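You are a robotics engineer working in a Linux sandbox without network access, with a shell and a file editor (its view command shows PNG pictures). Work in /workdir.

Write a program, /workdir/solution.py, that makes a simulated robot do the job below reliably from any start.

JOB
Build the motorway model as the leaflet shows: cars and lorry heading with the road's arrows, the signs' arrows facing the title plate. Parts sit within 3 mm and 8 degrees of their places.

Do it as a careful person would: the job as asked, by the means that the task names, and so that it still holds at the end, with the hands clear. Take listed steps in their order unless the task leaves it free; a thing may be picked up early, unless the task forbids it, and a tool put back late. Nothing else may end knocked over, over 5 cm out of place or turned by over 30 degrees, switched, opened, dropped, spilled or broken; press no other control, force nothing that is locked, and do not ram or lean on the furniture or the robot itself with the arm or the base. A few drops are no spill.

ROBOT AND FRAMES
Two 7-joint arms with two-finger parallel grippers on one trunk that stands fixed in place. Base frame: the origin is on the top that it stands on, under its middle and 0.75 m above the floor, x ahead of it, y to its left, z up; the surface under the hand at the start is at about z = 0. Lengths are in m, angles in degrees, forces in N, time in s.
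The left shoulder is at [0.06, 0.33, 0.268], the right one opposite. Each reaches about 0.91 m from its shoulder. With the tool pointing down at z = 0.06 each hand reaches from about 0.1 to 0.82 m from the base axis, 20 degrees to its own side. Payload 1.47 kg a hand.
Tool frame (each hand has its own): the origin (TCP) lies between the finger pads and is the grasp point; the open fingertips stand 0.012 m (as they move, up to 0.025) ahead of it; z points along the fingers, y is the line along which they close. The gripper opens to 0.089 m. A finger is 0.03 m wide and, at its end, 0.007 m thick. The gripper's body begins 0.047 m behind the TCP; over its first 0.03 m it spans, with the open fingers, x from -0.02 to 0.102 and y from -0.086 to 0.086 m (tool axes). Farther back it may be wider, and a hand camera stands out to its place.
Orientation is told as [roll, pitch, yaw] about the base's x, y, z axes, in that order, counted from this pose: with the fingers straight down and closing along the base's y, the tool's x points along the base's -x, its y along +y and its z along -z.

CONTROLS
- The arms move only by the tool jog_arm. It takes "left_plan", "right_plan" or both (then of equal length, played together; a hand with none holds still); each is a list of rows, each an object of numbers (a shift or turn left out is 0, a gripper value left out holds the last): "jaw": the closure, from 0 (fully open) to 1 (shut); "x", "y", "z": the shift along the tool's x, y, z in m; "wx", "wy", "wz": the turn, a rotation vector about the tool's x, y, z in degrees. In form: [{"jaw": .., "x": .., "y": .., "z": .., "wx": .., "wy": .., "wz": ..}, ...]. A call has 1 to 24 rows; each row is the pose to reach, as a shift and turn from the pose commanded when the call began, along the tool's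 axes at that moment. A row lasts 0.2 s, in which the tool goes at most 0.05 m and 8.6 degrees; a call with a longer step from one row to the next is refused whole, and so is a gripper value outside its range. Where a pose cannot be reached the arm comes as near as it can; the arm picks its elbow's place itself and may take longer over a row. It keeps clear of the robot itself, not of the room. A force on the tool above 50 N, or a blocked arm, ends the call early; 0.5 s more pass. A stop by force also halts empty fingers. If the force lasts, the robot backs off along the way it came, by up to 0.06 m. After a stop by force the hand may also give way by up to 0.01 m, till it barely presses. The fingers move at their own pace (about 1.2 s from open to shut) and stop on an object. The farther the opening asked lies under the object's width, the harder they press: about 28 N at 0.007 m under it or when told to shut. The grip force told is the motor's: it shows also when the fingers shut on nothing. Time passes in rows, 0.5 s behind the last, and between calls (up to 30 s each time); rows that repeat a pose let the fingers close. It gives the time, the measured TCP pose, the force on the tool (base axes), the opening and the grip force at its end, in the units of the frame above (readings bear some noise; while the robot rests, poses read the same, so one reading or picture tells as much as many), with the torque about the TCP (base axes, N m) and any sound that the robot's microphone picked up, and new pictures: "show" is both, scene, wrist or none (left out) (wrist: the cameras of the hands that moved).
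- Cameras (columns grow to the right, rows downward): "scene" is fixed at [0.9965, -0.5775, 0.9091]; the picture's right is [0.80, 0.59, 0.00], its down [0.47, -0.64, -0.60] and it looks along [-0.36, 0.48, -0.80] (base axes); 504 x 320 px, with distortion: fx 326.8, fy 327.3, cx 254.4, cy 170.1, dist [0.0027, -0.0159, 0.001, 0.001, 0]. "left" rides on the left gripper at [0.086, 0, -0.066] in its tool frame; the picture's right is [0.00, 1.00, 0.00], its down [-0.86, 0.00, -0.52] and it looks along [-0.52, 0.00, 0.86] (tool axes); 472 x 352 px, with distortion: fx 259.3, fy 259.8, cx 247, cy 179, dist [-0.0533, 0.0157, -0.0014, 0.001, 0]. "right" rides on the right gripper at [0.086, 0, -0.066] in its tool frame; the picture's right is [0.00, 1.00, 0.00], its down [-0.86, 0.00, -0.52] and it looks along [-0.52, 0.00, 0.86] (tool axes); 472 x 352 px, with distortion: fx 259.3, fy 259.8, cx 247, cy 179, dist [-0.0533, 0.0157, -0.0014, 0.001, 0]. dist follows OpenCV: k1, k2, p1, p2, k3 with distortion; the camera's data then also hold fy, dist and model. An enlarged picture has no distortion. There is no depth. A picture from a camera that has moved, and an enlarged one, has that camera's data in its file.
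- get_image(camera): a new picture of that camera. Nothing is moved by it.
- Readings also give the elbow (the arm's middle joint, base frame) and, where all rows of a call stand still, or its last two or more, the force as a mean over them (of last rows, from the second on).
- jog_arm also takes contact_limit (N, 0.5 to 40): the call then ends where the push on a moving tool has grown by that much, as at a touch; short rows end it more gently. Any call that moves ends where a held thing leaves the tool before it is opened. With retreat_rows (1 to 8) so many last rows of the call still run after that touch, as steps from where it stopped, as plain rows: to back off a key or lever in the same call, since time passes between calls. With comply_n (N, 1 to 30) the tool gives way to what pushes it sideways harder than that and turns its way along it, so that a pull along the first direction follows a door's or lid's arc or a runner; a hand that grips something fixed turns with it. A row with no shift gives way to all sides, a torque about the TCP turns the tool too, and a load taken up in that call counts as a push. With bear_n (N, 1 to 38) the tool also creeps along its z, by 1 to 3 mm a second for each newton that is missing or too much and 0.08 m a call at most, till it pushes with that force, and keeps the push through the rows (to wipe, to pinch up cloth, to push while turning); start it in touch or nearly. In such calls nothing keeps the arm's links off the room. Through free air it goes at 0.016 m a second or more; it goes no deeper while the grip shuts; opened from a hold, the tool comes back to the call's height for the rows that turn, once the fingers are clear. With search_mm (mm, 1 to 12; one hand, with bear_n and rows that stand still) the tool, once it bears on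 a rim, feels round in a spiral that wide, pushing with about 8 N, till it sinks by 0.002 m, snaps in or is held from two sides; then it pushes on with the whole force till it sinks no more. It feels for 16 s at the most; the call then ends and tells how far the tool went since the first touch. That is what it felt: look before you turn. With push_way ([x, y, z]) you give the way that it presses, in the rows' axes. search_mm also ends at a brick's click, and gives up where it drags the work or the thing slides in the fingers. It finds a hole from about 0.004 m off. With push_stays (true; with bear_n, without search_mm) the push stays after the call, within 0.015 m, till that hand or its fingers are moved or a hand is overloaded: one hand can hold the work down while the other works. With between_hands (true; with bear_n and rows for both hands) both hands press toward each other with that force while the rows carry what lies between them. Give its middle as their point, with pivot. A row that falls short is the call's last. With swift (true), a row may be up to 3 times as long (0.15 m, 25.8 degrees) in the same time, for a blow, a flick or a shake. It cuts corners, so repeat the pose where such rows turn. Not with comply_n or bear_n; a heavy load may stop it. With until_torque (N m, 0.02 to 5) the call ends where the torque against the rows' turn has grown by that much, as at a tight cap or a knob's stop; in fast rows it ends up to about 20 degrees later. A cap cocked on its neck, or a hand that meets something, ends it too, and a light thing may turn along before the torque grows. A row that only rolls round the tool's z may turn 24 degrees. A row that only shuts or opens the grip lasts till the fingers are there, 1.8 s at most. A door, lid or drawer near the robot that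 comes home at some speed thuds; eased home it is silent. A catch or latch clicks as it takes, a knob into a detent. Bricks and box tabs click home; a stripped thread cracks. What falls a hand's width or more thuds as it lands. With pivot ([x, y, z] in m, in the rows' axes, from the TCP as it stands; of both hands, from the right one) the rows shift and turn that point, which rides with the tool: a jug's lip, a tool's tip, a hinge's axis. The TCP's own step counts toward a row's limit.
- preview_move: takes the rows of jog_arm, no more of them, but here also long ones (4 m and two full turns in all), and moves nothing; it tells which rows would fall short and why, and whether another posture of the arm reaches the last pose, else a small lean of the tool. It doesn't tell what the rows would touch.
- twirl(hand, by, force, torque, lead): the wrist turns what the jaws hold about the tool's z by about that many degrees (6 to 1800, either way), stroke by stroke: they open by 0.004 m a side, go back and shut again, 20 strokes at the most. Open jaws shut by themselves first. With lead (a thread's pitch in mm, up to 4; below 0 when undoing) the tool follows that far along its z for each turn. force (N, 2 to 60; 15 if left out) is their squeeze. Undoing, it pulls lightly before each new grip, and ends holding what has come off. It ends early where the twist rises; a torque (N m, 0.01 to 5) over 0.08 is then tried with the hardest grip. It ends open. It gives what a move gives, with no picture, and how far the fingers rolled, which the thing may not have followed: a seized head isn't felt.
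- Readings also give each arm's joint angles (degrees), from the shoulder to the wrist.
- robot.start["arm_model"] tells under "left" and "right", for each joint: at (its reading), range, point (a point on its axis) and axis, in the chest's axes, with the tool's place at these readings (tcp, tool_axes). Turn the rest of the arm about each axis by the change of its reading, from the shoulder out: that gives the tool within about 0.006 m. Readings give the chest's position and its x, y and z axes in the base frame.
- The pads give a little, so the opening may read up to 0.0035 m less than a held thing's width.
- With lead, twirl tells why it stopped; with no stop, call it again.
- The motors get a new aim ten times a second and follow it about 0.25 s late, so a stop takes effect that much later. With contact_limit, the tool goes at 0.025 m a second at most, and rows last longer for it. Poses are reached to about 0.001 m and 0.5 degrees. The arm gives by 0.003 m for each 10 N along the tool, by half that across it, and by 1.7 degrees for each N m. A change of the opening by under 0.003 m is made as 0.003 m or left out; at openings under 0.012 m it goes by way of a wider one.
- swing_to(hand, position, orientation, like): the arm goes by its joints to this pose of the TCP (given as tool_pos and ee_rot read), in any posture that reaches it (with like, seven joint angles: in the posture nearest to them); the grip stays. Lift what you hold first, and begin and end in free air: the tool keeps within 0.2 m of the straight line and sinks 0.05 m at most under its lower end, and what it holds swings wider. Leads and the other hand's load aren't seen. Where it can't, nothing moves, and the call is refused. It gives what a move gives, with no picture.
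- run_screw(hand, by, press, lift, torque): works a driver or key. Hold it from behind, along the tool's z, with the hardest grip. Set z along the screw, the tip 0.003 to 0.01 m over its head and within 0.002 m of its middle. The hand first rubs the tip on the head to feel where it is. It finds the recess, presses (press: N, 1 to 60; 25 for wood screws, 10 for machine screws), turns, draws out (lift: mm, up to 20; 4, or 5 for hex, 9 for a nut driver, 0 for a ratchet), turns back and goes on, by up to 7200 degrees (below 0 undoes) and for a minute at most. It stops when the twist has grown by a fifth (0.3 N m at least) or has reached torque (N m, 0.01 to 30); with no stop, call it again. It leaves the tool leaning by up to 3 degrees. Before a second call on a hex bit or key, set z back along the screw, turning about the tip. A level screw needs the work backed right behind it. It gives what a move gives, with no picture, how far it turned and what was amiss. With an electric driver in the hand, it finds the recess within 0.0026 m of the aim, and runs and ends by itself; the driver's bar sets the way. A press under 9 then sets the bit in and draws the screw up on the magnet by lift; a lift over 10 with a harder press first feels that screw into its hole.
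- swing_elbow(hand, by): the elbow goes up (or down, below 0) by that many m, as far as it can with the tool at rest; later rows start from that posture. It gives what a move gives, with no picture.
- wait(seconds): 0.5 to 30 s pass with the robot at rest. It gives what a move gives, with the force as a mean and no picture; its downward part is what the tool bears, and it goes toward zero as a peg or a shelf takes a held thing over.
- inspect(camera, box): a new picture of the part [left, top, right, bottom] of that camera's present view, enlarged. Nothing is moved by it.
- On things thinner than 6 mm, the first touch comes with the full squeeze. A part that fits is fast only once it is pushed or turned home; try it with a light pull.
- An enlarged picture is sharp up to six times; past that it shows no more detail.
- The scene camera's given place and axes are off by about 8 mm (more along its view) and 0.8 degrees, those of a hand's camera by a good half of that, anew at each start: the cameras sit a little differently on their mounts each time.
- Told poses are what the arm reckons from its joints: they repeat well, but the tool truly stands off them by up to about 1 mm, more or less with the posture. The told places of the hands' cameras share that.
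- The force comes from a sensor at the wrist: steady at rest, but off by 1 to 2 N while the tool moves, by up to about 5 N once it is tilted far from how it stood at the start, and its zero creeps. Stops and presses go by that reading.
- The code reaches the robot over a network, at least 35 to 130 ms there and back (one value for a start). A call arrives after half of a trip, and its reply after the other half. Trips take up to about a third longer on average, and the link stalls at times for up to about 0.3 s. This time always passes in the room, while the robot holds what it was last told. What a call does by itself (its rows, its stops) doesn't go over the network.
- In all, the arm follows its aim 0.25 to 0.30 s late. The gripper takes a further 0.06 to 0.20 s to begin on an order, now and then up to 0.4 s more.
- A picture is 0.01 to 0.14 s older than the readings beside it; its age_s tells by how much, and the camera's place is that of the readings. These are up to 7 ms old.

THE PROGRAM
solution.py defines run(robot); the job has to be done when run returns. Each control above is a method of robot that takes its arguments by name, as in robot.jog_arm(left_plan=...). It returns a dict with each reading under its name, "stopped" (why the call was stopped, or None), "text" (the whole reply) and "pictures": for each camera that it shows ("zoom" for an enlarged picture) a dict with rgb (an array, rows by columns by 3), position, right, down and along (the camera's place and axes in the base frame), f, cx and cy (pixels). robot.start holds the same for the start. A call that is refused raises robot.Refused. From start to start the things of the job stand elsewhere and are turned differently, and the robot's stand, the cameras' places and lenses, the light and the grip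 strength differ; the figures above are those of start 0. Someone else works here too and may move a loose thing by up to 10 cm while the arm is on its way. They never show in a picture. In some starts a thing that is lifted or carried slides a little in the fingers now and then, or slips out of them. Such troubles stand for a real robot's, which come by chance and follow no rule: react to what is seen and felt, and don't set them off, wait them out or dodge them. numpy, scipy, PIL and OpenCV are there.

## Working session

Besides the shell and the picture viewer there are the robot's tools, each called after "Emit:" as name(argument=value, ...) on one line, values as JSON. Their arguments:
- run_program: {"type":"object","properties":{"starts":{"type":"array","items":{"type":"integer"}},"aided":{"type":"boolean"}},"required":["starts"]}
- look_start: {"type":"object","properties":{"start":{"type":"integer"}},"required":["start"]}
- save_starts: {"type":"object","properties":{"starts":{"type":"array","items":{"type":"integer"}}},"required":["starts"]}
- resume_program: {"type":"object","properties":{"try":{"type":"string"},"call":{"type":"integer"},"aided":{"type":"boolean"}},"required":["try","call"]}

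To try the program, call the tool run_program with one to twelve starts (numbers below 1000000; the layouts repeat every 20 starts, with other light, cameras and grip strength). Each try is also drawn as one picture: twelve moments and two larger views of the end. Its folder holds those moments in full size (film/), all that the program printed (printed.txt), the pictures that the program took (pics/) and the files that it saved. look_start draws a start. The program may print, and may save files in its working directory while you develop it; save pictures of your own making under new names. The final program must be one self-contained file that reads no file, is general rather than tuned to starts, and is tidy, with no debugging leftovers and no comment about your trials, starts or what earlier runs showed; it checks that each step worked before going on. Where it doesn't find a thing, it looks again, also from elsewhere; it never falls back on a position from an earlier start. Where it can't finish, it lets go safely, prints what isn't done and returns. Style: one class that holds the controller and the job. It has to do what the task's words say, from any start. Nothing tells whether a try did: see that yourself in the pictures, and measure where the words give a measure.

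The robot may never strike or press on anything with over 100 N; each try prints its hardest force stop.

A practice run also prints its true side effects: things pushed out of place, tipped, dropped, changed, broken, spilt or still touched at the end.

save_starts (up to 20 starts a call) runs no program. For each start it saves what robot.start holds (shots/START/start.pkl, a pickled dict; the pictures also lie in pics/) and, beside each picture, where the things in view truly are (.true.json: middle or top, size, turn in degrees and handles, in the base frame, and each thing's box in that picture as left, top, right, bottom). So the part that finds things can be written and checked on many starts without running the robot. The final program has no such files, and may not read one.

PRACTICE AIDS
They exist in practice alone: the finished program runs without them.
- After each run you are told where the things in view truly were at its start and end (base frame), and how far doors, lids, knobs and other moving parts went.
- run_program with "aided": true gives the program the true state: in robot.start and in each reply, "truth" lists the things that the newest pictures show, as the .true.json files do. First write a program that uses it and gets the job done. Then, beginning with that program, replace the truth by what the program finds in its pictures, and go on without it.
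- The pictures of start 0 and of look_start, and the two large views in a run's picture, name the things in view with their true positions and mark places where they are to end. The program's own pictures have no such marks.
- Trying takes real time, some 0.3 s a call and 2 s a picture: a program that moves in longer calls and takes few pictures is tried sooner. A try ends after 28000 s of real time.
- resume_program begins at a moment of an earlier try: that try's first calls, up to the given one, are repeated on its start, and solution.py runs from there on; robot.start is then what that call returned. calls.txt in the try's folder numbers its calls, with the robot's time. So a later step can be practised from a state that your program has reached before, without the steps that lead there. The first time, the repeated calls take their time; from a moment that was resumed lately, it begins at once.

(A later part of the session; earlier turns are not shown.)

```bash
                batch = batch[rough[batch] < best.cost]
                if not len(batch):
                    break
                cost, joints = np.zeros(1), arm.joints[None]
                if not holding:
                    cost, joints = self.hardship(arm, part.pose @ grips.poses[batch], boxes, 0.008, part, 0.07)
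                totals = puts[:, batch] + picks[batch] + cost + 0.08 * np.abs(joints - arm.joints).max(1)
                pairs = np.argsort(totals, axis=None)[:200]
                goal, grip = np.unravel_index(pairs[totals.flat[pairs] < best.cost], totals.shape)
                if len(goal):
                    tools = goals[goal] @ grips.poses[batch[grip]]
                    cost, final = self.hardship(arm, tools, boxes, 0.008, part, 0.07)
                    cost += totals[goal, grip] + 0.08 * np.abs(final - joints[grip]).max(1)
                    k = cost.argmin()
                    if cost[k] < best.cost:
                        best = Record(cost=cost[k], arm=arm, part=part, goal=goals[goal[k]], place=None,
                                      grip=grips.poses[batch[grip[k]]], width=grips.width, opened=grips.opened)
        return best

    def plan(self, place):
        """The move of a part to its place; or to a better place to take it from; or of a part
        that is in the way."""
        holder = self.holder()
        arms = [holder] if holder else self.arms
        parts = [holder.load] if holder else [part for part in self.loose() if part.name == place.name]
        best = Record(cost=np.inf, arm=None)
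        for part, arm in product(parts, arms):
            if part.name == place.name:
                goals = self.base.pose @ place.pose @ part.kind.turns
                move = self.best_move(arm, part, goals, np.zeros(len(goals)), best.cost)
                if move.arm:
                    best, best.place = move, place
        for part in parts:
            if best.cost > 6 + 10 * part.stagings:
                move = self.plan_rest(arms, part, best.cost, 4 + 10 * part.stagings)
                best = move if move.arm else best
        if parts and not best.arm and not holder:
            for other in sorted(self.loose(), key=lambda other: apart(other.pose, parts[0].pose)[0]):
                if not best.arm and not other.stagings and apart(other.pose, parts[0].pose)[0] < 0.2:
                    best = self.plan_rest(arms, other)
        return best

    def free_spots(self, arm, part):
        """The three best spots on the mat for an arm to put a part down, with their costs."""
        radius = np.linalg.norm(part.shape.size[:2]) / 2
        spots = carry(self.mat.pose, grid(0, self.mat.shape.size[:2] / 2 - min(radius + 0.01, 0.05), 0.02))
        gap = np.min([box_gap(carry(inverse(thing.pose), spots + 0.01 * UP), thing.shape.box)
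                      for thing in (self.base, *self.standing(part))], axis=0)
        costs = np.where(gap > radius + 0.008, 3 * shortfall(gap / (radius + 0.045)), np.inf)
        for shoulder in (arm.points[0], min(self.arms, key=self.base_distance).points[0]):
            costs += ((np.linalg.norm((spots - shoulder)[:, :2], axis=1) - 0.48) / 0.2) ** 4
        for _ in range(3):
            best = costs.argmin()
            yield spots[best], costs[best]
            costs[np.linalg.norm(spots - spots[best], axis=1) < 0.06] = np.inf

    def plan_rest(self, arms, part, limit=np.inf, surcharge=0.0):
        """The cheapest move of a part to a free spot: upright, or else with its top towards the
        arm that is to take it next, and in any case not as it lies now."""
        rests = np.array(part.kind.rests + part.kind.leans)
        rests = (turn("z", np.arange(0, 360, 30))[:, None] @ rests).reshape(-1, 4, 4)
        shoulder = min(self.arms, key=self.base_distance).points[0]
        best = Record(cost=limit, arm=None)
        for arm in arms:
            for spot, cost in self.free_spots(arm, part):
                goals, tops = frame(spot) @ rests, rests[:, :3, 2]
                worse = np.select([tops[:, 2] > 0.99, tops[:, 2] > 0.5],
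                                  [0, 2], 10 - 3 * tops @ unit((shoulder - spot) * [1, 1, 0]))
                if part.pose is not None:
                    same = (apart(part.pose, goals)[0] < 0.1) & (tops @ part.pose[:3, 2] > 0.8)
                    worse[same] += 30
                move = self.best_move(arm, part, goals, worse + cost + surcharge, best.cost)
                best = move if move.arm else best
        return best

    # ------------------------------------------------------------ handling

    def pick(self, move):
        arm, part = move.arm, move.part
        self.open_to(arm, move.opened)
        self.travel(arm, part.pose @ stand_off(part.shape, move.grip), part.pose @ move.grip)
        view = self.picture(arm, 1.25)
        self.recheck(part, view)
        self.review(view, part)
        above, tool = part.pose @ stand_off(part.shape, move.grip), part.pose @ move.grip
        boxes = gripper(move.width, move.opened, STAND_OFF)
        if self.hardship(arm, tool[None], boxes, 0.008, part, near=arm.joints)[0][0] > move.cost + 4:
            arm.failures.append(tool)
            raise InterruptedError(f"the {part.name} needs another grip")
        stopped = self.jog(arm, [above, tool], contact_limit=6)
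        if not stopped:
            self.read(self.play(arm, [{"jaw": 1.0}]))
        if stopped or not -4.5 * MM < arm.opening - move.width < 3 * MM:
            trouble = stopped or f"the fingers shut to {arm.opening / MM:.0f} mm"
            arm.failures.append(tool)
            self.open_to(arm, max(move.opened, arm.opening + 0.006 * (not stopped)))
            self.jog(arm, [above])
            self.recheck(part, self.picture(arm, 1.25))
            raise InterruptedError(f"no grip on the {part.name}: {trouble}")
        arm.load, arm.held = part, inverse(move.grip)
        arm.grips = Record(width=move.width, opened=move.opened, poses=move.grip[None], costs=np.zeros(1))
        self.take_off_map(part)

    def check_load(self, arm, view):
        """Sees how the part sits in the fingers, and raises an error if it has left them."""
        part, views = arm.load, [with_blockers(view, view.blockers[:1])]
        found = best_fit(part.shape, [arm.pose @ arm.held], views, (1, 0.7, 0.7), (0.7, 1.2, 0.7),
                         (1.5, 1, 0.6, 0.4, 0.3), arm.pose)
        pads = shift(z=fingertip(arm.grips.width) - 0.008)
        slides = [shift(x, 0, z) @ pads @ turn("y", angle) @ inverse(pads)
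                  for x, z, angle in product((0, 0.005, -0.005), (0, 0.005), (0, 10, -10))]
        slid = best_fit(part.shape, [arm.pose @ slide @ arm.held for slide in slides], views,
                        (4, 0.7, 4), (0.7, 8, 0.7), (2.5, 1.5, 1, 0.6, 0.4, 0.3), arm.pose)
        moved = np.abs(outline(part.shape, found.pose, views[0]).slope @ offset(found.pose, slid.pose))
        if slid.score > found.score + 0.04 and (found.score < FOUND or np.mean(moved > 1.5) > 0.1):
            found = slid
        if arm.opening < arm.grips.width - 5 * MM or found.score < 0.2 and arm.opening < 5 * MM:
            arm.load, part.last = None, arm.pose @ arm.held
            raise InterruptedError(f"the {part.name} has slipped out of the fingers")
        arm.held = inverse(arm.pose) @ found.pose
        arm.grips.poses = inverse(arm.held)[None]
        view.blockers[1:] = [(part.shape, found.pose)]

    def check_base(self, view):
        """The base's pose in a close view; if it has been moved, it is sought and an error raised."""
        found = best_fit(self.base.pegged, [self.base.pose], [self.staged(view)], (2, 2, 0.6),
                         (0.1, 0.1, 0.5), (2.5, 1.5, 0.8, 0.5, 0.3))
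        if found.support < 0.35:
            self.sight_base(view.arm)
            raise InterruptedError("the base was not where it had been")
        self.set_base(levelled(self.base.rest, found.pose))
        return found.pose

    def line_up(self, move):
        """Holds the part over the goal of a move; returns the tool's pose for it to be there."""
        arm, part, goal = move.arm, move.part, move.goal
        above, on_base = shift(z=part.kind.peg_height + 0.012), inverse(self.base.pose) @ goal
        tool = goal @ inverse(arm.held)
        if np.greater(apart(arm.pose, above @ tool), (0.02, 10)).any():
            self.travel(arm, above @ tool, tool)
        for _ in range(3):
            view = self.picture(arm)
            self.check_load(arm, view)
            if move.place:
                goal = self.check_base(view) @ on_base
                move.goal = self.base.pose @ on_base
            tool = goal @ inverse(arm.held)
            if np.less(apart(arm.pose, above @ tool), (0.004, 3)).all():
                break
            boxes = gripper(arm.grips.width, arm.grips.opened, STAND_OFF)
            if np.isinf(self.hardship(arm, tool[None], boxes, 0.008, part, near=arm.joints)[0][0]):
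                raise InterruptedError(f"the {part.name} has slid too far in the fingers")
            self.jog(arm, [above @ tool])
        return tool

    def lower(self, arm, tool, height):
        """Brings the tool down on a pose, gently from a height on, till it touches; tells how far
        above the pose that is."""
        self.jog(arm, [shift(z=height) @ tool])
        self.jog(arm, [shift(z=-2 * MM) @ tool], 1.5 * MM, contact_limit=5)
        return arm.pose[2, 3] - tool[2, 3]

    def let_go(self, arm):
        """Opens the fingers and draws the hand back; returns a view of the part."""
        part = arm.load
        self.open_to(arm, arm.grips.opened)
        part.pose, part.since, arm.load = arm.pose @ arm.held, self.pictures, None
        self.jog(arm, [part.pose @ stand_off(part.shape, inverse(arm.held))])
        return self.picture(arm, 1.25)

    def put_in_place(self, move):
        """Puts the held part on its peg; where it catches, it is pressed or felt home."""
        arm, part = move.arm, move.part
        for search in ({}, {"search_mm": 3}, {"search_mm": 5}):
            tool = self.line_up(move)
            if self.lower(arm, tool, part.kind.peg_height + 0.003) > 1.5 * MM:
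                down = (-UP @ arm.pose[:3, :3]).tolist()
                self.read(self.play(arm, [{}] * 8, bear_n=PRESS, push_way=down, **search))
                arm.aim = arm.pose
            if arm.pose[2, 3] - tool[2, 3] < 2.8 * MM:
                break
            self.jog(arm, [shift(z=part.kind.peg_height + 0.012) @ tool])
        else:
            arm.failures.append(tool)
            raise InterruptedError(f"the {part.name} does not go onto its peg")
        view = self.let_go(arm)
        part.pose, part.place, part.sure, move.place.part = move.goal, move.place, False, part
        part.sure = self.sits(part, view)
        self.review(view, part)

    def put_down(self, move):
        """Sets the held part down on the mat, where it is to be gripped anew."""
        part = move.part
        self.lower(move.arm, self.line_up(move), 0.005)
        part.stagings += 1
        view = self.let_go(move.arm)
        if 0.5 < move.goal[2, 2] < 0.99:
            part.pose, part.sure = laid(part.kind, move.goal, MAT_TOP), False
        self.recheck(part, view)
        self.review(view, part)

    def put_aside(self, arm):
        """Sets the held part down on a free spot, just as it hangs."""
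        part, (spot, _) = arm.load, next(self.free_spots(arm, arm.load))
        turned = turn("z", np.arange(0, 360, 15)) @ frame(axes=(arm.pose @ arm.held)[:3, :3])
        tools = np.array([frame(spot) @ resting(part.shape, way) for way in turned]) @ inverse(arm.held)
        high = shift(z=OVER_PARTS + 0.02) @ tools
        best = self.easiest([arm], high, np.zeros(len(high)))[1]
        self.travel(arm, high[best], tools[best])
        self.lower(arm, tools[best], 0.012)
        self.let_go(arm)
        self.take_off_map(part)

    # ------------------------------------------------------------ checking the model

    def sits(self, part, view):
        """Whether a close view shows a placed part down on its peg and the right way round."""
        goal = self.check_base(view) @ inverse(self.base.pose) @ part.pose
        views = [self.staged(view, part)]
        home = best_fit(part.shape, [goal], views, 0.5, (0.4, 0.4, 2), (1.5, 1, 0.6, 0.4))
        others = [shift(z=part.kind.peg_height) @ goal] + [goal @ way for way in part.kind.alike]
        other = best_fit(part.shape, others, views, 3, 4, (3, 2, 1.2, 0.7, 0.4))
        best = other if other.score > home.score + 0.08 else home
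        distance, angle = apart(goal @ part.kind.turns, best.pose)
        return (best.score > FOUND and distance.min() < 2.8 * MM and angle.min() < 7
                and mark_sighting(part.kind, best.pose, views) >= 0)

    def check_seat(self, part):
        """Looks again at a placed part that is in doubt. If it does not sit, it counts as loose;
        one that carries others has to sit."""
        carries = any(other.place and other.pose[2, 3] > part.pose[2, 3] + MM
                      and overlap(part.shape, part.pose, other.shape, other.pose) > 0
                      for other in self.standing(part))
        front = part.kind.mark and part.pose[:3, :3] @ part.kind.mark.normal
        sides = turn("z", range(0, 360, 45))[:, :3, 0]
        part.sure = True
        if not carries:
            view = self.look_at(part, [front] if part.kind.mark and front[2] > -0.5 else sides)
            if not self.sits(part, view):
                print(f"The {part.name} does not sit in its place.")
                part.place.part, part.place, part.sure, part.since = None, None, False, view.number
                self.recheck(part, view)

    def look_model_over(self):
        """Sees from both ends of the road that every part is still in its place."""
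        for side, target in ((1, (0, 0, 0.03)), (-1, (0, 0.05, 0.07))):
            tools = viewpoints(carry(self.base.pose, np.array([target])), 0.28, (30, 45, 55))
            eyes = (inverse(self.base.pose) @ tools @ shift(*CAMERA))[:, :3, 3]
            view = self.look(self.arms, tools, -15 * side * eyes[:, 1], 1.15)
            self.check_base(view)
            self.review(view)


def run(robot):
    Builder(robot).run()
EOF
python3 - <<'EOF'
def sub(f,a,b,n=1):
    s=open(f).read(); assert s.count(a)>=1,(f,a); assert n==0 or s.count(a)==n,(f,a,s.count(a)); open(f,'w').write(s.replace(a,b))
A='src/a_geom.py';B='src/b_shapes.py';C='src/c_vision.py';D='src/d_search.py';E='src/e_arms.py'
sub(E,'''TWISTS = ((0, 0.0), (-25, 0.2)''','''TWISTS = ((-25, 0.2)''')
sub(E,'''def viewpoints(''','''def stand_off(shape, grip):
    """The grip, drawn back to where the camera has a good view of the part."""
    return grip @ shift(z=middle_of(shape, inverse(grip))[2] - STAND_OFF)


def viewpoints(''')
sub(E,'''def in_steps(start, poses, length=0.04, degrees=8):''','''def in_steps(start, poses, length, degrees=8):''')
sub(C,'''def camera_pose(picture):''','''def with_blockers(view, blockers):
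    return Record(**{**vars(view), "blockers": blockers, "clear": None})


def showing(shape, pose, views):
    """The nearest few of the views that have a shape at this pose in their picture."""
    middle = middle_of(shape, pose)
    near = [view for view in views if np.linalg.norm(view.pose[:3, 3] - middle) < 0.55
            and in_picture(view, project(view, carry(inverse(view.pose), middle[None])[0])[0], 0)]
    return sorted(near, key=lambda view: np.linalg.norm(view.pose[:3, 3] - middle) / view.f)[:4]


def camera_pose(picture):''')
sub(D,'''def seek(thing, sweep, spots, views, step):''','''def likeliest(proposals, count):
    return [pose for _, pose in sorted(proposals, key=lambda proposal: -proposal[0])[:count]]


def seek(shape, rest, sweep, spots, views, step):''')
sub(D,'''    proposals = sorted(propose(thing.shape, thing.rest, sweep, spots, views, step), key=lambda p: -p[0])
    guesses = [pose for _, pose in proposals[:8]] or [frame(spots.mean(0)) @ thing.rest]
    return best_fit(thing.shape, guesses, views, (15, 15, 8), (0.7, 0.7, 5),''','''    guesses = likeliest(propose(shape, rest, sweep, spots, views, step), 8)
    return best_fit(shape, guesses or [frame(spots.mean(0)) @ rest], views, (15, 15, 8), (0.7, 0.7, 5),''')
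sub(D,'''def levelled(thing, pose):
    """The nearest pose in which a thing rests as it should."""
    upright = pose @ inverse(thing.rest)
    return shift(*upright[:2, 3]) @ turn("z", heading(upright)) @ thing.rest''','''def levelled(rest, pose):
    """The nearest pose that is the rest, shifted and turned on the level."""
    upright = pose @ inverse(rest)
    return shift(*upright[:2, 3]) @ turn("z", heading(upright)) @ rest''')
sub(D,'''def mark_sighting(kind, pose, views):
    """How unevenly bright the line of a kind's mark is, if the views show that it is there;
    -1 if they show that it is not; else 0."""
''','''def clash(one, pose, other, other_pose):
    """Whether two shapes take up the same room."""
    return max(overlap(one, pose, other, other_pose), overlap(other, other_pose, one, pose)) > 0.1


def mark_sighting(kind, pose, views):
    """How unevenly bright the line of a kind's mark is, if the views show that it is there;
    -1 if they show that it is not; else 0."""
    if not kind.mark:
        return 0
''')
open(D,'a').write('''

def open_ways(kind, fits, views):
    """Of the fits of a part each way round, those that the views leave open, the best first; and
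    the normals of the faces that have yet to be seen to tell them apart."""
    fits = sorted(fits, key=lambda found: -found.score - 0.03 * found.pose[2, 2])
    if not kind.mark:
        fits = [found for found in fits if found.score > fits[0].score - 0.09]
        return fits, [side * fits[0].pose[:3, 0] for side in (1, -1) if len(fits) > 1]
    fits = [found for found in fits if found.score > fits[0].score - 0.15]
    marks = [mark_sighting(kind, found.pose, views) for found in fits]
    if max(marks) > 0:
        return [fits[np.argmax(marks)]], []
    unseen = [found for found, mark in zip(fits, marks) if mark == 0]
    normals = [found.pose[:3, :3] @ kind.mark.normal for found in unseen]
    return (sorted(unseen or fits, key=lambda found: -round(found.pose[2, 2])),
            [normal for normal in normals if normal[2] > -0.5])
''')
EOF
python3 - <<'EOF'
def sub(f,a,b,n=1):
    s=open(f).read(); assert s.count(a)>=1,(f,a); assert n==0 or s.count(a)==n,(f,a,s.count(a)); open(f,'w').write(s.replace(a,b))
F='/workdir/fake.py'
sub(F,"s.leaf=shift(.22+sx+rng.uniform(-.03,.03),sy+rng.uniform(-.08,.0),0)@turn('z',90+rng.uniform(-8,8))@resting(s.sh['leaf'],turn('x',60))","s.leaf=shift(0,0,.002)@pickle.load(open('/workdir/leaves.pkl','rb'))[k]")
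sub(F,"s.rack=np.array([[(.05+sx,-.75+sy,0),(.275+sx,-.45+sy,.28)],","s.rack=np.array([[(.05+sx,-.75+sy,0),(.275+sx,-.45+sy,.16)],[(.05+sx,-.75+sy,0),(.25+sx,-.55+sy,.28)],")
sub(F,"or box_gap(carry(inverse(s.leaf),links(a,q[None])[0]),LEAFLET_BULK).min()<.04: s.note('hits leaflet')",": s.note('hits leaflet')\n        if box_gap(carry(inverse(s.leaf),links(a,q[None])[0]),s.sh['leaf'].box).min()<.048: s.note(a.name+' link hits leaflet')")
sub(F,"if st: return st[1]<(.004 if st[2]<.0016 else a.load.kind.peg_height)","if st: return st[1]<(0 if st[2]<.0006 else .005 if st[2]<.0016 else a.load.kind.peg_height)")
sub(F,"                s.errs=getattr(s,'errs',[])+[st[2]*1e3]\n","                print('   pressed, off by %.1f'%(st[2]*1e3))\n")
sub(F,"a.held=inverse(a.pose)@st[0]; a.load.home=st[3]","a.held=inverse(a.pose)@st[0]; a.q=reach(a,a.pose[None],a.q)[0][0]")
sub(F,"            else: s.note('press missed')","            else: print('   press missed',st and st[1:3])")
sub(F,"                    if a.load.home is None: s.settle(a.load)","                    st=s.seat_of(a.load)\n                    if st and st[1]<.004 and st[2]<.0016: a.load.pose=st[0]; a.load.home=st[3]\n                    else: s.settle(a.load)")
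sub(F,"        if a.load: a.load.pose=pose@a.held\n","        if a.load: a.load.pose=pose@a.held\n        if np.abs(q[2])>1.7: s.flips=getattr(s,'flips',0)+1\n")
sub(F,"r.events,'errs',np.round(getattr(r,'errs',[]),1))","r.events,'flipped steps',getattr(r,'flips',0))")
sub(F,"    def get_image(s,camera)","    def get_image(s,camera)")
T='/workdir/tail.py'
s=open(T).read(); i=s.index('    def check_seat(s'); j=s.index('#--run')
s=s[:i]+'''    def sits(s,part,view):
        ok=super().sits(part,view); h,o=_last[-2:]; g=_last[-3].pose@inverse(s.base.pose)@part.pose
        print(' sits',part.name,ok,'home %.2f'%h.score,_st(offset(g,h.pose)),'other %.2f'%o.score,_st(offset(g,o.pose))); return ok
    def lower(s,arm,tool,height):
        z=super().lower(arm,tool,height); print(' lowered %.1f'%(z*1e3),np.round((arm.pose[:2,3]-tool[:2,3])*1e3,1)); s.tool=tool; return z
    def let_go(s,arm):
        print(' let go',np.round((arm.pose[:3,3]-s.tool[:3,3])*1e3,1)); return super().let_go(arm)
    def fit_mat(s,shifts):
        super().fit_mat(shifts); print(' mat %.2f'%_last[-1].score,_pp(s.mat.pose),'leaf',_pp(s.leaflet.pose))
    def attempt(s,step,*a):
        def traced(*a):
            try: step(*a)
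            except ValueError: import traceback; traceback.print_exc(file=sys.stdout); raise
        return super().attempt(traced,*a)
    def refine(s,part,guess,views):
        r=super().refine(part,guess,views); s.refined=r; return r
    def review(s,view,but=None):
        before=[p for p in s.standing() if p.place and p.sure]; super().review(view,but)
        for p in before:
            if not p.sure: print(' doubt',p.name,'in view',view.number)
_ways=open_ways
def open_ways(kind,fits,views):
    if len(fits)>1: print('  ways',' '.join('%.2f/up%d/m%.2f'%(f.score,round(f.pose[2,2]),mark_sighting(kind,f.pose,views)) for f in fits),[v.number for v in views])
    return _ways(kind,fits,views)
'''+s[j:]
s=s.replace('import time, pickle, os','import time, pickle, os, sys').replace("finally: print(' recheck %.2f'%_last[-1].score,","finally: print(' recheck p%d %.2f'%(view.number,s.refined.score),")
s=s.replace("load=a.load and b.parts.index(a.load) if False else next(","load=next(")
open(T,'w').write(s)
EOF
sed -i 's/S=in_steps(prev,\[T\],.001 if contact_limit and a.load else .01)/S=in_steps(prev,[T],.0005 if contact_limit and a.load else .01)/' fake.py
(OMP_NUM_THREADS=1 python3 fake.py 4 > fk/4.txt 2>&1 &) ; OMP_NUM_THREADS=1 timeout 500 python3 fake.py 3 > fk/3.txt 2>&1; cut -c1-200 fk/3.txt | head -150
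```

```text
 leaf 0.68 (302.8 -47.5 2.0 | 60.0 0.0 78.7) mat (531.1 -17.4 6.0 | 0.0 0.0 -0.1)
 cal right sup 0.90 (503.8 -3.2 22.0 | 0.0 0.0 89.6) (-0.0 -0.9 0.6 | -0.7 0.0 0.0)
 cal right sup 0.91 (502.0 0.1 22.0 | -0.0 -0.0 89.7) (2.8 0.2 2.1 | -0.8 0.1 -0.1)
 cal right sup 0.84 (501.9 0.0 22.0 | -0.0 0.0 90.1) (1.3 0.4 2.2 | -0.8 0.4 -0.4)
 cal right sup 0.91 (502.0 0.0 22.0 | 0.0 0.0 90.1) (1.5 0.6 2.2 | -0.7 0.4 -0.3)
 cal left sup 0.91 (502.0 0.0 22.0 | 0.0 0.0 90.1) (-1.1 -0.8 3.2 | -0.3 -0.0 0.2)
 cal left sup 0.84 (502.0 0.1 22.0 | 0.0 0.0 90.0) (-0.9 -0.9 3.2 | -0.3 -0.1 0.2)
 cal left sup 0.91 (502.0 0.0 22.0 | 0.0 0.0 90.0) (-0.9 -0.8 3.2 | -0.3 -0.1 0.2)
 cal left sup 0.84 (502.0 0.0 22.0 | 0.0 0.0 90.0) (-0.8 -0.8 3.1 | -0.3 -0.1 0.2)
 mat 0.45 (522.0 0.6 6.0 | 0.0 0.0 -0.0) leaf (295.8 -51.3 2.0 | 60.0 0.0 79.1)
 mat 0.50 (522.0 0.1 6.0 | 0.0 0.0 0.0) leaf (295.8 -51.3 2.0 | 60.0 0.0 79.1)
 find 21 views 61s: hedge 440,356,64/0, hedge 365,251,82/0, hedge 444,240,49/0, white car 602,452,78/16, yellow car 580,360,-96/0, red car 495,366,174/0, lorry 282,368,16/0, container 678,377,71/0, tr
  ways 0.88/up1/m0.00 0.88/up0/m0.00 0.88/up0/m0.00 0.88/up-1/m-1.00 [11, 10, 15, 12]
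 recheck p22 0.87 (-0.1 0.1 0.1 | -0.0 -0.0 0.1)
  ways 0.87/up1/m0.00 0.87/up0/m-1.00 0.87/up0/m0.00 0.87/up-1/m-1.00 [22, 11, 10, 15]
 recheck p23 0.90 (0.3 -0.0 0.0 | 0.0 0.0 -0.4)
  ways 0.89/up1/m0.00 0.89/up0/m-1.00 0.89/up0/m-1.00 0.89/up-1/m-1.00 [23, 22, 11, 10]
 ident hedge 2 looks (440.0 357.0 6.0 | -0.0 -0.0 64.3)
  ways 0.87/up1/m0.00 0.87/up0/m0.00 0.87/up0/m-1.00 0.87/up-1/m-1.00 [23, 15, 11, 10]
 recheck p24 0.89 (-0.3 -0.1 0.2 | -0.5 -0.1 -0.3)
  ways 0.87/up1/m0.00 0.87/up0/m-1.00 0.87/up0/m-1.00 0.87/up-1/m-1.00 [24, 23, 15, 11]
 ident hedge 1 looks (365.0 252.0 6.0 | 0.2 0.2 82.1)
  ways 0.85/up1/m0.00 0.85/up0/m-1.00 0.86/up0/m-1.00 0.85/up-1/m-1.00 [24, 23, 15, 11]
 ident hedge 0 looks (444.0 241.0 6.0 | 0.0 0.0 49.0)
t86 p25 plan hedge left cost 1.0 w16 tilt 0>0  0.4s
 recheck p25 0.90 (0.0 -0.0 -0.0 | -0.0 -0.0 -0.0)
 load w15.0 firm 0.78 slid 0.81 (-0.0 -0.3 0.0 | 0.2 0.0 -0.0)
 base sup 0.93 (-0.0 0.1 -0.1 | 0.0 -0.0 0.0)
 lowered -0.1 [0. 0.]
 let go [ 0.   0.  -0.1]
 base sup 0.92 (0.1 -0.1 0.1 | -0.0 0.0 0.0)
 sits hedge True home 0.62 (-0.0 -0.1 -0.1 | -0.0 -0.0 -0.4) other 0.63 (8.0 -0.0 7.7 | -0.3 -90.2 -0.5)
t107 p28 plan hedge left cost 1.0 w16 tilt 0>0  0.1s
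 recheck p28 0.89 (-0.0 -0.0 0.1 | 0.0 0.0 -0.2)
 load w15.0 firm 0.76 slid 0.77 (0.1 -0.2 -0.1 | 0.2 0.0 0.0)
 base sup 0.91 (-0.1 0.1 -0.1 | -0.0 -0.0 -0.0)
 lowered -0.0 [-0. -0.]
 let go [-0. -0. -0.]
 base sup 0.90 (-0.0 0.0 -0.0 | -0.0 -0.0 0.0)
 sits hedge True home 0.55 (0.0 -0.1 -0.2 | -0.0 -0.0 -0.4) other 0.56 (-0.5 0.1 10.3 | -3.3 -2.2 0.6)
t128 p31 plan hedge left cost 1.1 w16 tilt 0>0  0.1s
 recheck p31 0.90 (0.0 -0.0 0.1 | -0.3 -0.2 -0.2)
 load w15.0 firm 0.77 slid 0.77 (0.0 -0.2 -0.1 | 0.2 0.0 0.0)
 base sup 0.96 (-0.1 0.0 -0.2 | -0.0 -0.0 -0.0)
 lowered -0.1 [-0. -0.]
 let go [-0.  -0.  -0.1]
 base sup 0.96 (-0.0 -0.0 -0.3 | -0.0 -0.0 0.0)
 sits hedge True home 0.61 (0.0 0.0 -0.1 | -0.1 0.0 -0.4) other 0.59 (-0.4 -1.2 10.4 | -0.6 -1.8 0.6)
  ways 0.53/up1/m0.00 0.32/up1/m0.00 0.31/up-1/m0.00 0.44/up-1/m0.00 [22, 11, 10, 14]
 ident white car 0 looks (602.9 450.2 3.4 | -3.5 16.0 78.8)
t149 p34 plan white car left cost 4.2 w18 tilt 16>0  0.3s
 recheck p34 0.55 (-0.0 0.2 -0.4 | 0.6 -1.4 -2.5)
 load w17.0 firm 0.54 slid 0.70 (0.1 1.9 -2.4 | -0.8 0.0 0.0)
 base sup 0.93 (0.1 -0.1 -0.2 | 0.0 -0.0 -0.0)
 lowered 5.7 [-0. -0.]
   press missed (np.float64(0.007687351241820829), np.float64(0.0025523753784791564))
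 load w17.0 firm 0.69 slid 0.59 (-0.1 -0.1 0.1 | 0.0 -0.0 -0.0)
 base sup 0.93 (-0.0 0.0 -0.2 | 0.0 0.1 -0.0)
 lowered 5.7 [0. 0.]
   search needed, off by 2.5
   pressed, off by 2.5
 let go [ 2.5  0.  -2. ]
 base sup 0.93 (-0.0 -0.0 0.1 | 0.0 0.0 0.0)
 sits white car True home 0.72 (-0.1 -0.0 0.1 | -0.0 0.0 0.0) other 0.72 (-0.2 -0.3 0.5 | -0.3 0.5 0.0)
  ways 0.69/up1/m0.00 0.32/up1/m0.00 0.32/up-1/m0.00 0.33/up-1/m0.00 [34, 22, 13, 11]
 ident yellow car 0 looks (580.0 360.0 6.0 | -0.1 -0.1 -97.1)
t184 p38 plan yellow car left cost 1.0 w18 tilt 0>0  0.3s
 recheck p38 0.79 (-0.1 -0.1 0.0 | 0.1 0.1 0.1)
 load w17.0 firm 0.74 slid 0.74 (-0.1 0.0 -0.1 | 0.1 -0.1 -0.0)
 base sup 0.96 (0.0 0.0 -0.2 | -0.0 0.0 0.0)
 lowered -0.1 [-0.  -0.1]
 let go [-0.  -0.1 -0.1]
 base sup 0.95 (-0.0 0.0 -0.1 | -0.0 0.1 -0.0)
 sits yellow car False home 0.73 (-0.1 0.0 0.1 | -0.1 0.0 -0.1) other 0.82 (-0.0 1.3 13.9 | 178.0 -0.4 -0.4)
 base sup 0.95 (0.0 -0.1 -0.0 | -0.0 -0.0 -0.0)
 sits yellow car True home 0.69 (-0.1 0.0 0.1 | -0.1 0.1 -0.1) other 0.70 (0.3 -0.5 0.6 | -0.3 0.5 0.1)
  ways 0.72/up1/m0.00 0.31/up1/m0.00 0.32/up-1/m0.00 0.33/up-1/m0.00 [28, 23, 22, 38]
 ident red car 0 looks (494.9 367.0 6.0 | 0.0 -0.1 174.0)
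t211 p42 plan red car left cost 1.1 w18 tilt 0>0  0.2s
 recheck p42 0.86 (-0.1 -0.0 0.1 | -0.0 0.1 -0.0)
 load w17.0 firm 0.89 slid 0.88 (-0.1 0.1 0.0 | 0.2 -0.0 -0.1)
 base sup 0.93 (0.0 -0.0 -0.1 | 0.0 0.0 0.1)
 lowered -0.0 [ 0. -0.]
 let go [ 0. -0. -0.]
 base sup 0.95 (-0.0 0.0 -0.0 | 0.0 -0.0 -0.0)
 sits red car True home 0.82 (0.1 0.0 0.1 | -0.0 0.0 -0.1) other 0.82 (0.1 0.2 0.4 | -0.1 0.2 -0.1)
 ident lorry 0 looks (282.1 368.9 -0.0 | 0.0 0.0 16.0)
t230 p45 plan lorry right cost 5.5 w24 tilt 15>15  0.7s
 recheck p45 0.77 (-0.1 -0.0 0.0 | 0.0 0.0 0.0)
 load w23.0 firm 0.67 slid 0.67 (-0.1 -0.1 -0.2 | -0.0 0.1 -0.1)
 base sup 0.95 (0.0 -0.1 -0.1 | 0.1 -0.0 -0.0)
 lowered -0.0 [0.1 0. ]
 let go [ 0.1  0.  -0. ]
 base sup 0.96 (-0.1 -0.0 -0.2 | 0.1 0.0 0.0)
 sits lorry True home 0.70 (0.1 -0.0 0.0 | 0.0 0.0 -0.1) other 0.69 (0.1 0.3 0.8 | 0.5 0.1 -0.1)
  ways 0.77/up1/m0.00 0.59/up0/m0.00 0.59/up0/m0.00 0.78/up-1/m-1.00 [11, 10, 14]
 ident container 0 looks (679.0 377.1 5.9 | 0.1 -0.2 71.1)
t259 p48 plan container left cost 1.7 w23 tilt 0>0  0.3s
 recheck p48 0.83 (-0.0 -0.2 0.5 | -0.2 0.1 -0.1)
 load w22.1 firm 0.85 slid 0.85 (0.1 0.1 -0.3 | 0.1 -0.2 -0.0)
 base sup 0.95 (0.1 0.2 0.1 | -0.0 -0.1 -0.0)
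 lowered -0.1 [-0.  0.]
 let go [-0.   0.  -0.1]
 base sup 0.96 (0.0 -0.1 0.2 | -0.0 -0.1 0.0)
 sits container True home 0.84 (0.1 -0.1 -0.1 | 0.0 0.1 -0.1) other 0.82 (-0.0 -0.1 -0.1 | 0.1 0.2 -0.0)
 ident tree 0 looks (532.9 433.0 5.9 | 0.0 0.0 -0.7)
 ident tree 0 looks (518.0 245.0 6.0 | -0.0 0.0 2.0)
 ident tree 0 looks (667.2 157.1 5.9 | 0.2 -0.3 -0.1)
t283 p51 plan tree left cost 0.2 w34 tilt 0>0  0.8s
 recheck p51 0.80 (-0.1 -0.1 0.3 | -0.2 0.4 0.9)
 load w32.1 firm 0.68 slid 0.68 (0.1 0.1 0.1 | 0.0 0.2 0.0)
 base sup 0.96 (-0.1 0.1 -0.0 | -0.0 0.0 0.0)
 lowered -0.1 [-0.1 -0. ]
 let go [-0.1 -0.  -0.1]
 base sup 0.95 (0.0 -0.0 0.1 | -0.0 0.0 0.0)
 sits tree True home 0.67 (0.1 -0.0 0.0 | 0.0 0.1 -0.3) other 0.67 (0.2 0.0 0.4 | -0.0 0.3 -0.6)
t304 p54 plan tree left cost 0.3 w34 tilt 0>0  0.6s
 recheck p54 0.81 (0.1 0.0 0.1 | 0.0 -0.0 0.2)
 load w32.1 firm 0.70 slid 0.70 (0.0 0.1 0.1 | -0.0 0.2 0.0)
 base sup 0.96 (0.1 -0.1 -0.2 | -0.0 -0.0 0.0)
 lowered -0.1 [-0.  0.]
 let go [-0.   0.  -0.1]
 base sup 0.97 (-0.1 0.1 -0.1 | -0.0 -0.0 -0.0)
 sits tree True home 0.77 (0.1 -0.0 0.2 | 0.0 -0.0 -0.0) other 0.76 (0.2 -0.0 0.6 | 0.0 0.0 0.0)
t323 p57 plan tree left cost 0.3 w34 tilt 0>0  0.2s
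 recheck p57 0.79 (0.3 -0.0 0.3 | 0.0 0.0 0.5)
 load w32.1 firm 0.73 slid 0.73 (0.0 -0.1 0.0 | -0.1 0.1 0.1)
 base sup 0.96 (0.1 -0.0 -0.2 | 0.0 -0.0 -0.0)
 lowered 0.5 [-0.  0.]
 let go [-0.   0.   0.5]
 base sup 0.98 (-0.0 0.0 -0.3 | 0.0 0.0 0.1)
 sits tree True home 0.78 (0.2 0.0 0.3 | 0.0 -0.0 0.0) other 0.78 (0.5 0.0 0.9 | 0.0 0.1 0.1)
 ident post 0 looks (584.9 -491.7 0.0 | -0.0 -0.1 63.7)
 ident post 0 looks (468.9 -487.8 12.8 | -179.8 83.8 174.1)
t342 p60 plan post right cost 3.5 w12 tilt 14>15  0.6s
 recheck p60 0.82 (0.1 -0.2 0.1 | -0.0 0.1 -0.4)
 load w11.0 firm 0.70 slid 0.68 (0.0 0.0 0.2 | -0.0 0.7 0.0)
 base sup 0.94 (-0.2 -0.0 -0.0 | -0.0 -0.0 -0.0)
 lowered -0.0 [-0.  -0.1]
 let go [-0.  -0.1 -0. ]
 base sup 0.94 (-0.2 0.1 -0.2 | -0.0 -0.0 -0.0)
 sits post True home 0.70 (0.2 -0.1 0.0 | 0.1 -0.0 0.0) other 0.70 (0.7 -0.1 0.8 | 0.1 0.4 0.1)
t367 p63 plan post right cost 9.9 w12 tilt 36>59  0.3s
 recheck p63 0.59 (0.0 -0.4 0.8 | -0.2 -0.5 0.1)
 load w11.0 firm 0.70 slid 0.71 (-0.0 0.0 -0.1 | -0.0 0.1 0.1)
 base sup 0.99 (0.1 -0.0 -0.1 | -0.0 -0.0 -0.1)
 lowered 0.4 [-0.1  0. ]
 let go [-0.1  0.   0.4]
 base sup 0.99 (0.2 0.0 0.0 | -0.0 -0.0 0.1)
 sits post True home 0.75 (-0.2 0.1 0.0 | -0.0 -0.1 0.1) other 0.75 (-0.6 0.1 0.9 | -0.0 -0.3 0.2)
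```

```bash
cd /workdir; tail -n 30 fk/3.txt; echo ------; tail -n 30 fk/4.txt; grep -h "==\|!!\|Setback\|Giving" fk/3.txt fk/4.txt; wc -l src/*
```

```text
t483 p80 plan orange sign right cost 1.6 w3 tilt 14>15  0.4s
 recheck p80 0.84 (0.0 -0.0 0.3 | 0.1 -0.1 -0.0)
 load w2.0 firm 0.81 slid 0.82 (-0.1 -0.0 0.1 | 0.0 0.2 0.0)
 base sup 0.98 (0.0 -0.1 0.1 | -0.0 -0.0 -0.0)
 lowered -0.0 [ 0.1 -0. ]
 let go [ 0.1 -0.  -0. ]
 base sup 0.99 (-0.0 -0.1 0.0 | -0.0 -0.0 0.0)
 sits orange sign True home 0.44 (0.0 -0.0 0.1 | 0.2 -0.0 0.3) other 0.42 (-1.5 0.2 1.3 | 0.6 -0.6 0.5)
 ident lamp 0 looks (596.9 -315.0 6.0 | 0.1 0.0 151.0)
 ident lamp 0 looks (597.0 -390.1 5.8 | -0.1 -0.0 169.0)
t507 p83 plan lamp right cost 1.5 w3 tilt 0>0  0.9s
 recheck p83 0.85 (0.0 -0.0 -0.0 | -0.0 -0.0 0.0)
 load w1.6 firm 0.70 slid 0.71 (-0.2 0.1 0.1 | -0.0 0.0 0.1)
 base sup 0.97 (-0.2 -0.1 -0.2 | -0.0 0.0 0.0)
 lowered -0.1 [-0.  0.]
 let go [-0.   0.  -0.1]
 base sup 0.97 (0.0 -0.0 -0.2 | -0.0 -0.0 0.0)
 sits lamp True home 0.64 (-0.1 -0.0 -0.0 | -0.0 -0.0 -0.0) other 0.68 (-2.3 -0.1 5.1 | -0.1 -0.5 -0.2)
t526 p86 plan lamp right cost 0.7 w3 tilt 0>0  0.1s
 recheck p86 0.80 (-0.1 -0.0 0.2 | 0.2 0.1 0.0)
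 load w1.6 firm 0.71 slid 0.71 (-0.1 0.1 0.1 | 0.0 -0.0 0.1)
 base sup 0.98 (0.1 0.1 -0.0 | 0.0 -0.1 -0.0)
 lowered -0.1 [ 0. -0.]
 let go [ 0.  -0.  -0.1]
 base sup 0.98 (0.0 -0.1 -0.0 | 0.0 -0.1 -0.0)
 sits lamp True home 0.67 (-0.0 -0.1 0.0 | -0.0 -0.1 -0.0) other 0.68 (-2.1 -0.1 5.3 | -0.1 -0.7 -0.2)
 base sup 0.98 (0.1 0.4 0.2 | -0.0 -0.0 0.1)
 base sup 0.98 (-0.2 -0.7 0.3 | -0.0 -0.0 -0.1)
The model is built.
== layout 3 home 19 robot t 556 cpu 134 pics 91 calls 368 [] flipped steps 81
------
t329 p67 plan container right cost 0.8 w23 tilt 0>0  0.3s
 recheck p67 0.81 (-0.1 0.1 0.2 | 0.1 0.1 -0.1)
 load w22.1 firm 0.83 slid 0.83 (0.1 -0.2 0.0 | -0.1 -0.2 0.0)
 base sup 0.95 (0.0 0.1 0.1 | 0.0 -0.1 0.0)
 lowered -0.6 [-0. -0.]
 let go [-0.  -0.  -0.6]
 base sup 0.95 (-0.0 -0.1 0.1 | -0.0 0.0 -0.0)
 sits container True home 0.83 (-0.0 -0.0 0.0 | -0.0 -0.0 0.1) other 0.83 (-0.0 -0.2 0.1 | -0.2 -0.1 0.1)
 ident tree 0 looks (646.0 117.9 6.0 | 0.0 0.0 10.9)
 ident tree 0 looks (586.9 -23.0 6.0 | -0.1 0.1 -3.2)
 ident tree 0 looks (568.2 276.2 9.0 | 0.4 77.6 170.2)
t350 p70 plan tree right cost 0.2 w34 tilt 0>0  1.1s
 recheck p70 0.81 (0.1 0.0 0.1 | 0.0 -0.1 -0.8)
 load w32.0 firm 0.72 slid 0.72 (0.1 -0.0 0.1 | -0.1 0.1 -0.0)
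 base sup 0.96 (-0.1 -0.1 0.0 | -0.0 0.1 0.0)
 lowered -0.1 [-0. -0.]
 let go [-0.  -0.  -0.1]
 base sup 0.96 (0.1 -0.0 -0.0 | -0.0 0.0 0.0)
 sits tree True home 0.74 (0.0 0.1 0.1 | -0.0 -0.0 0.1) other 0.75 (0.1 0.1 0.3 | -0.0 0.0 0.3)
t370 p73 plan tree right cost 0.7 w34 tilt 14>15  0.4s
 recheck p73 0.84 (0.0 0.2 0.1 | 0.0 -0.1 0.9)
 load w32.1 firm 0.71 slid 0.71 (0.1 0.1 0.2 | 0.0 -0.0 0.0)
 base sup 0.97 (0.1 0.1 -0.1 | 0.0 -0.0 0.0)
 lowered -0.1 [-0.  0.]
 let go [-0.   0.  -0.1]
 base sup 0.97 (-0.0 0.1 -0.2 | -0.0 -0.0 -0.0)
 sits tree True home 0.61 (0.1 0.0 0.1 | 0.0 0.0 -0.2) other 0.60 (0.4 0.0 3.1 | -0.8 0.5 0.1)
t390 p76 plan tree right cost 10.7 w34 tilt 41>45  1.1s
 recheck p76 0.79 (-0.5 0.4 0.3 | 0.5 0.0 -0.2)
 load w30.7 firm 0.74 slid 0.79== layout 3 home 19 robot t 556 cpu 134 pics 91 calls 368 [] flipped steps 81
Setback: no pose to go to
   !! jog falls short
   240 src/a_geom.py
   164 src/b_shapes.py
   170 src/c_vision.py
   249 src/d_search.py
   237 src/e_arms.py
   918 src/f_builder.py
  1978 total
```

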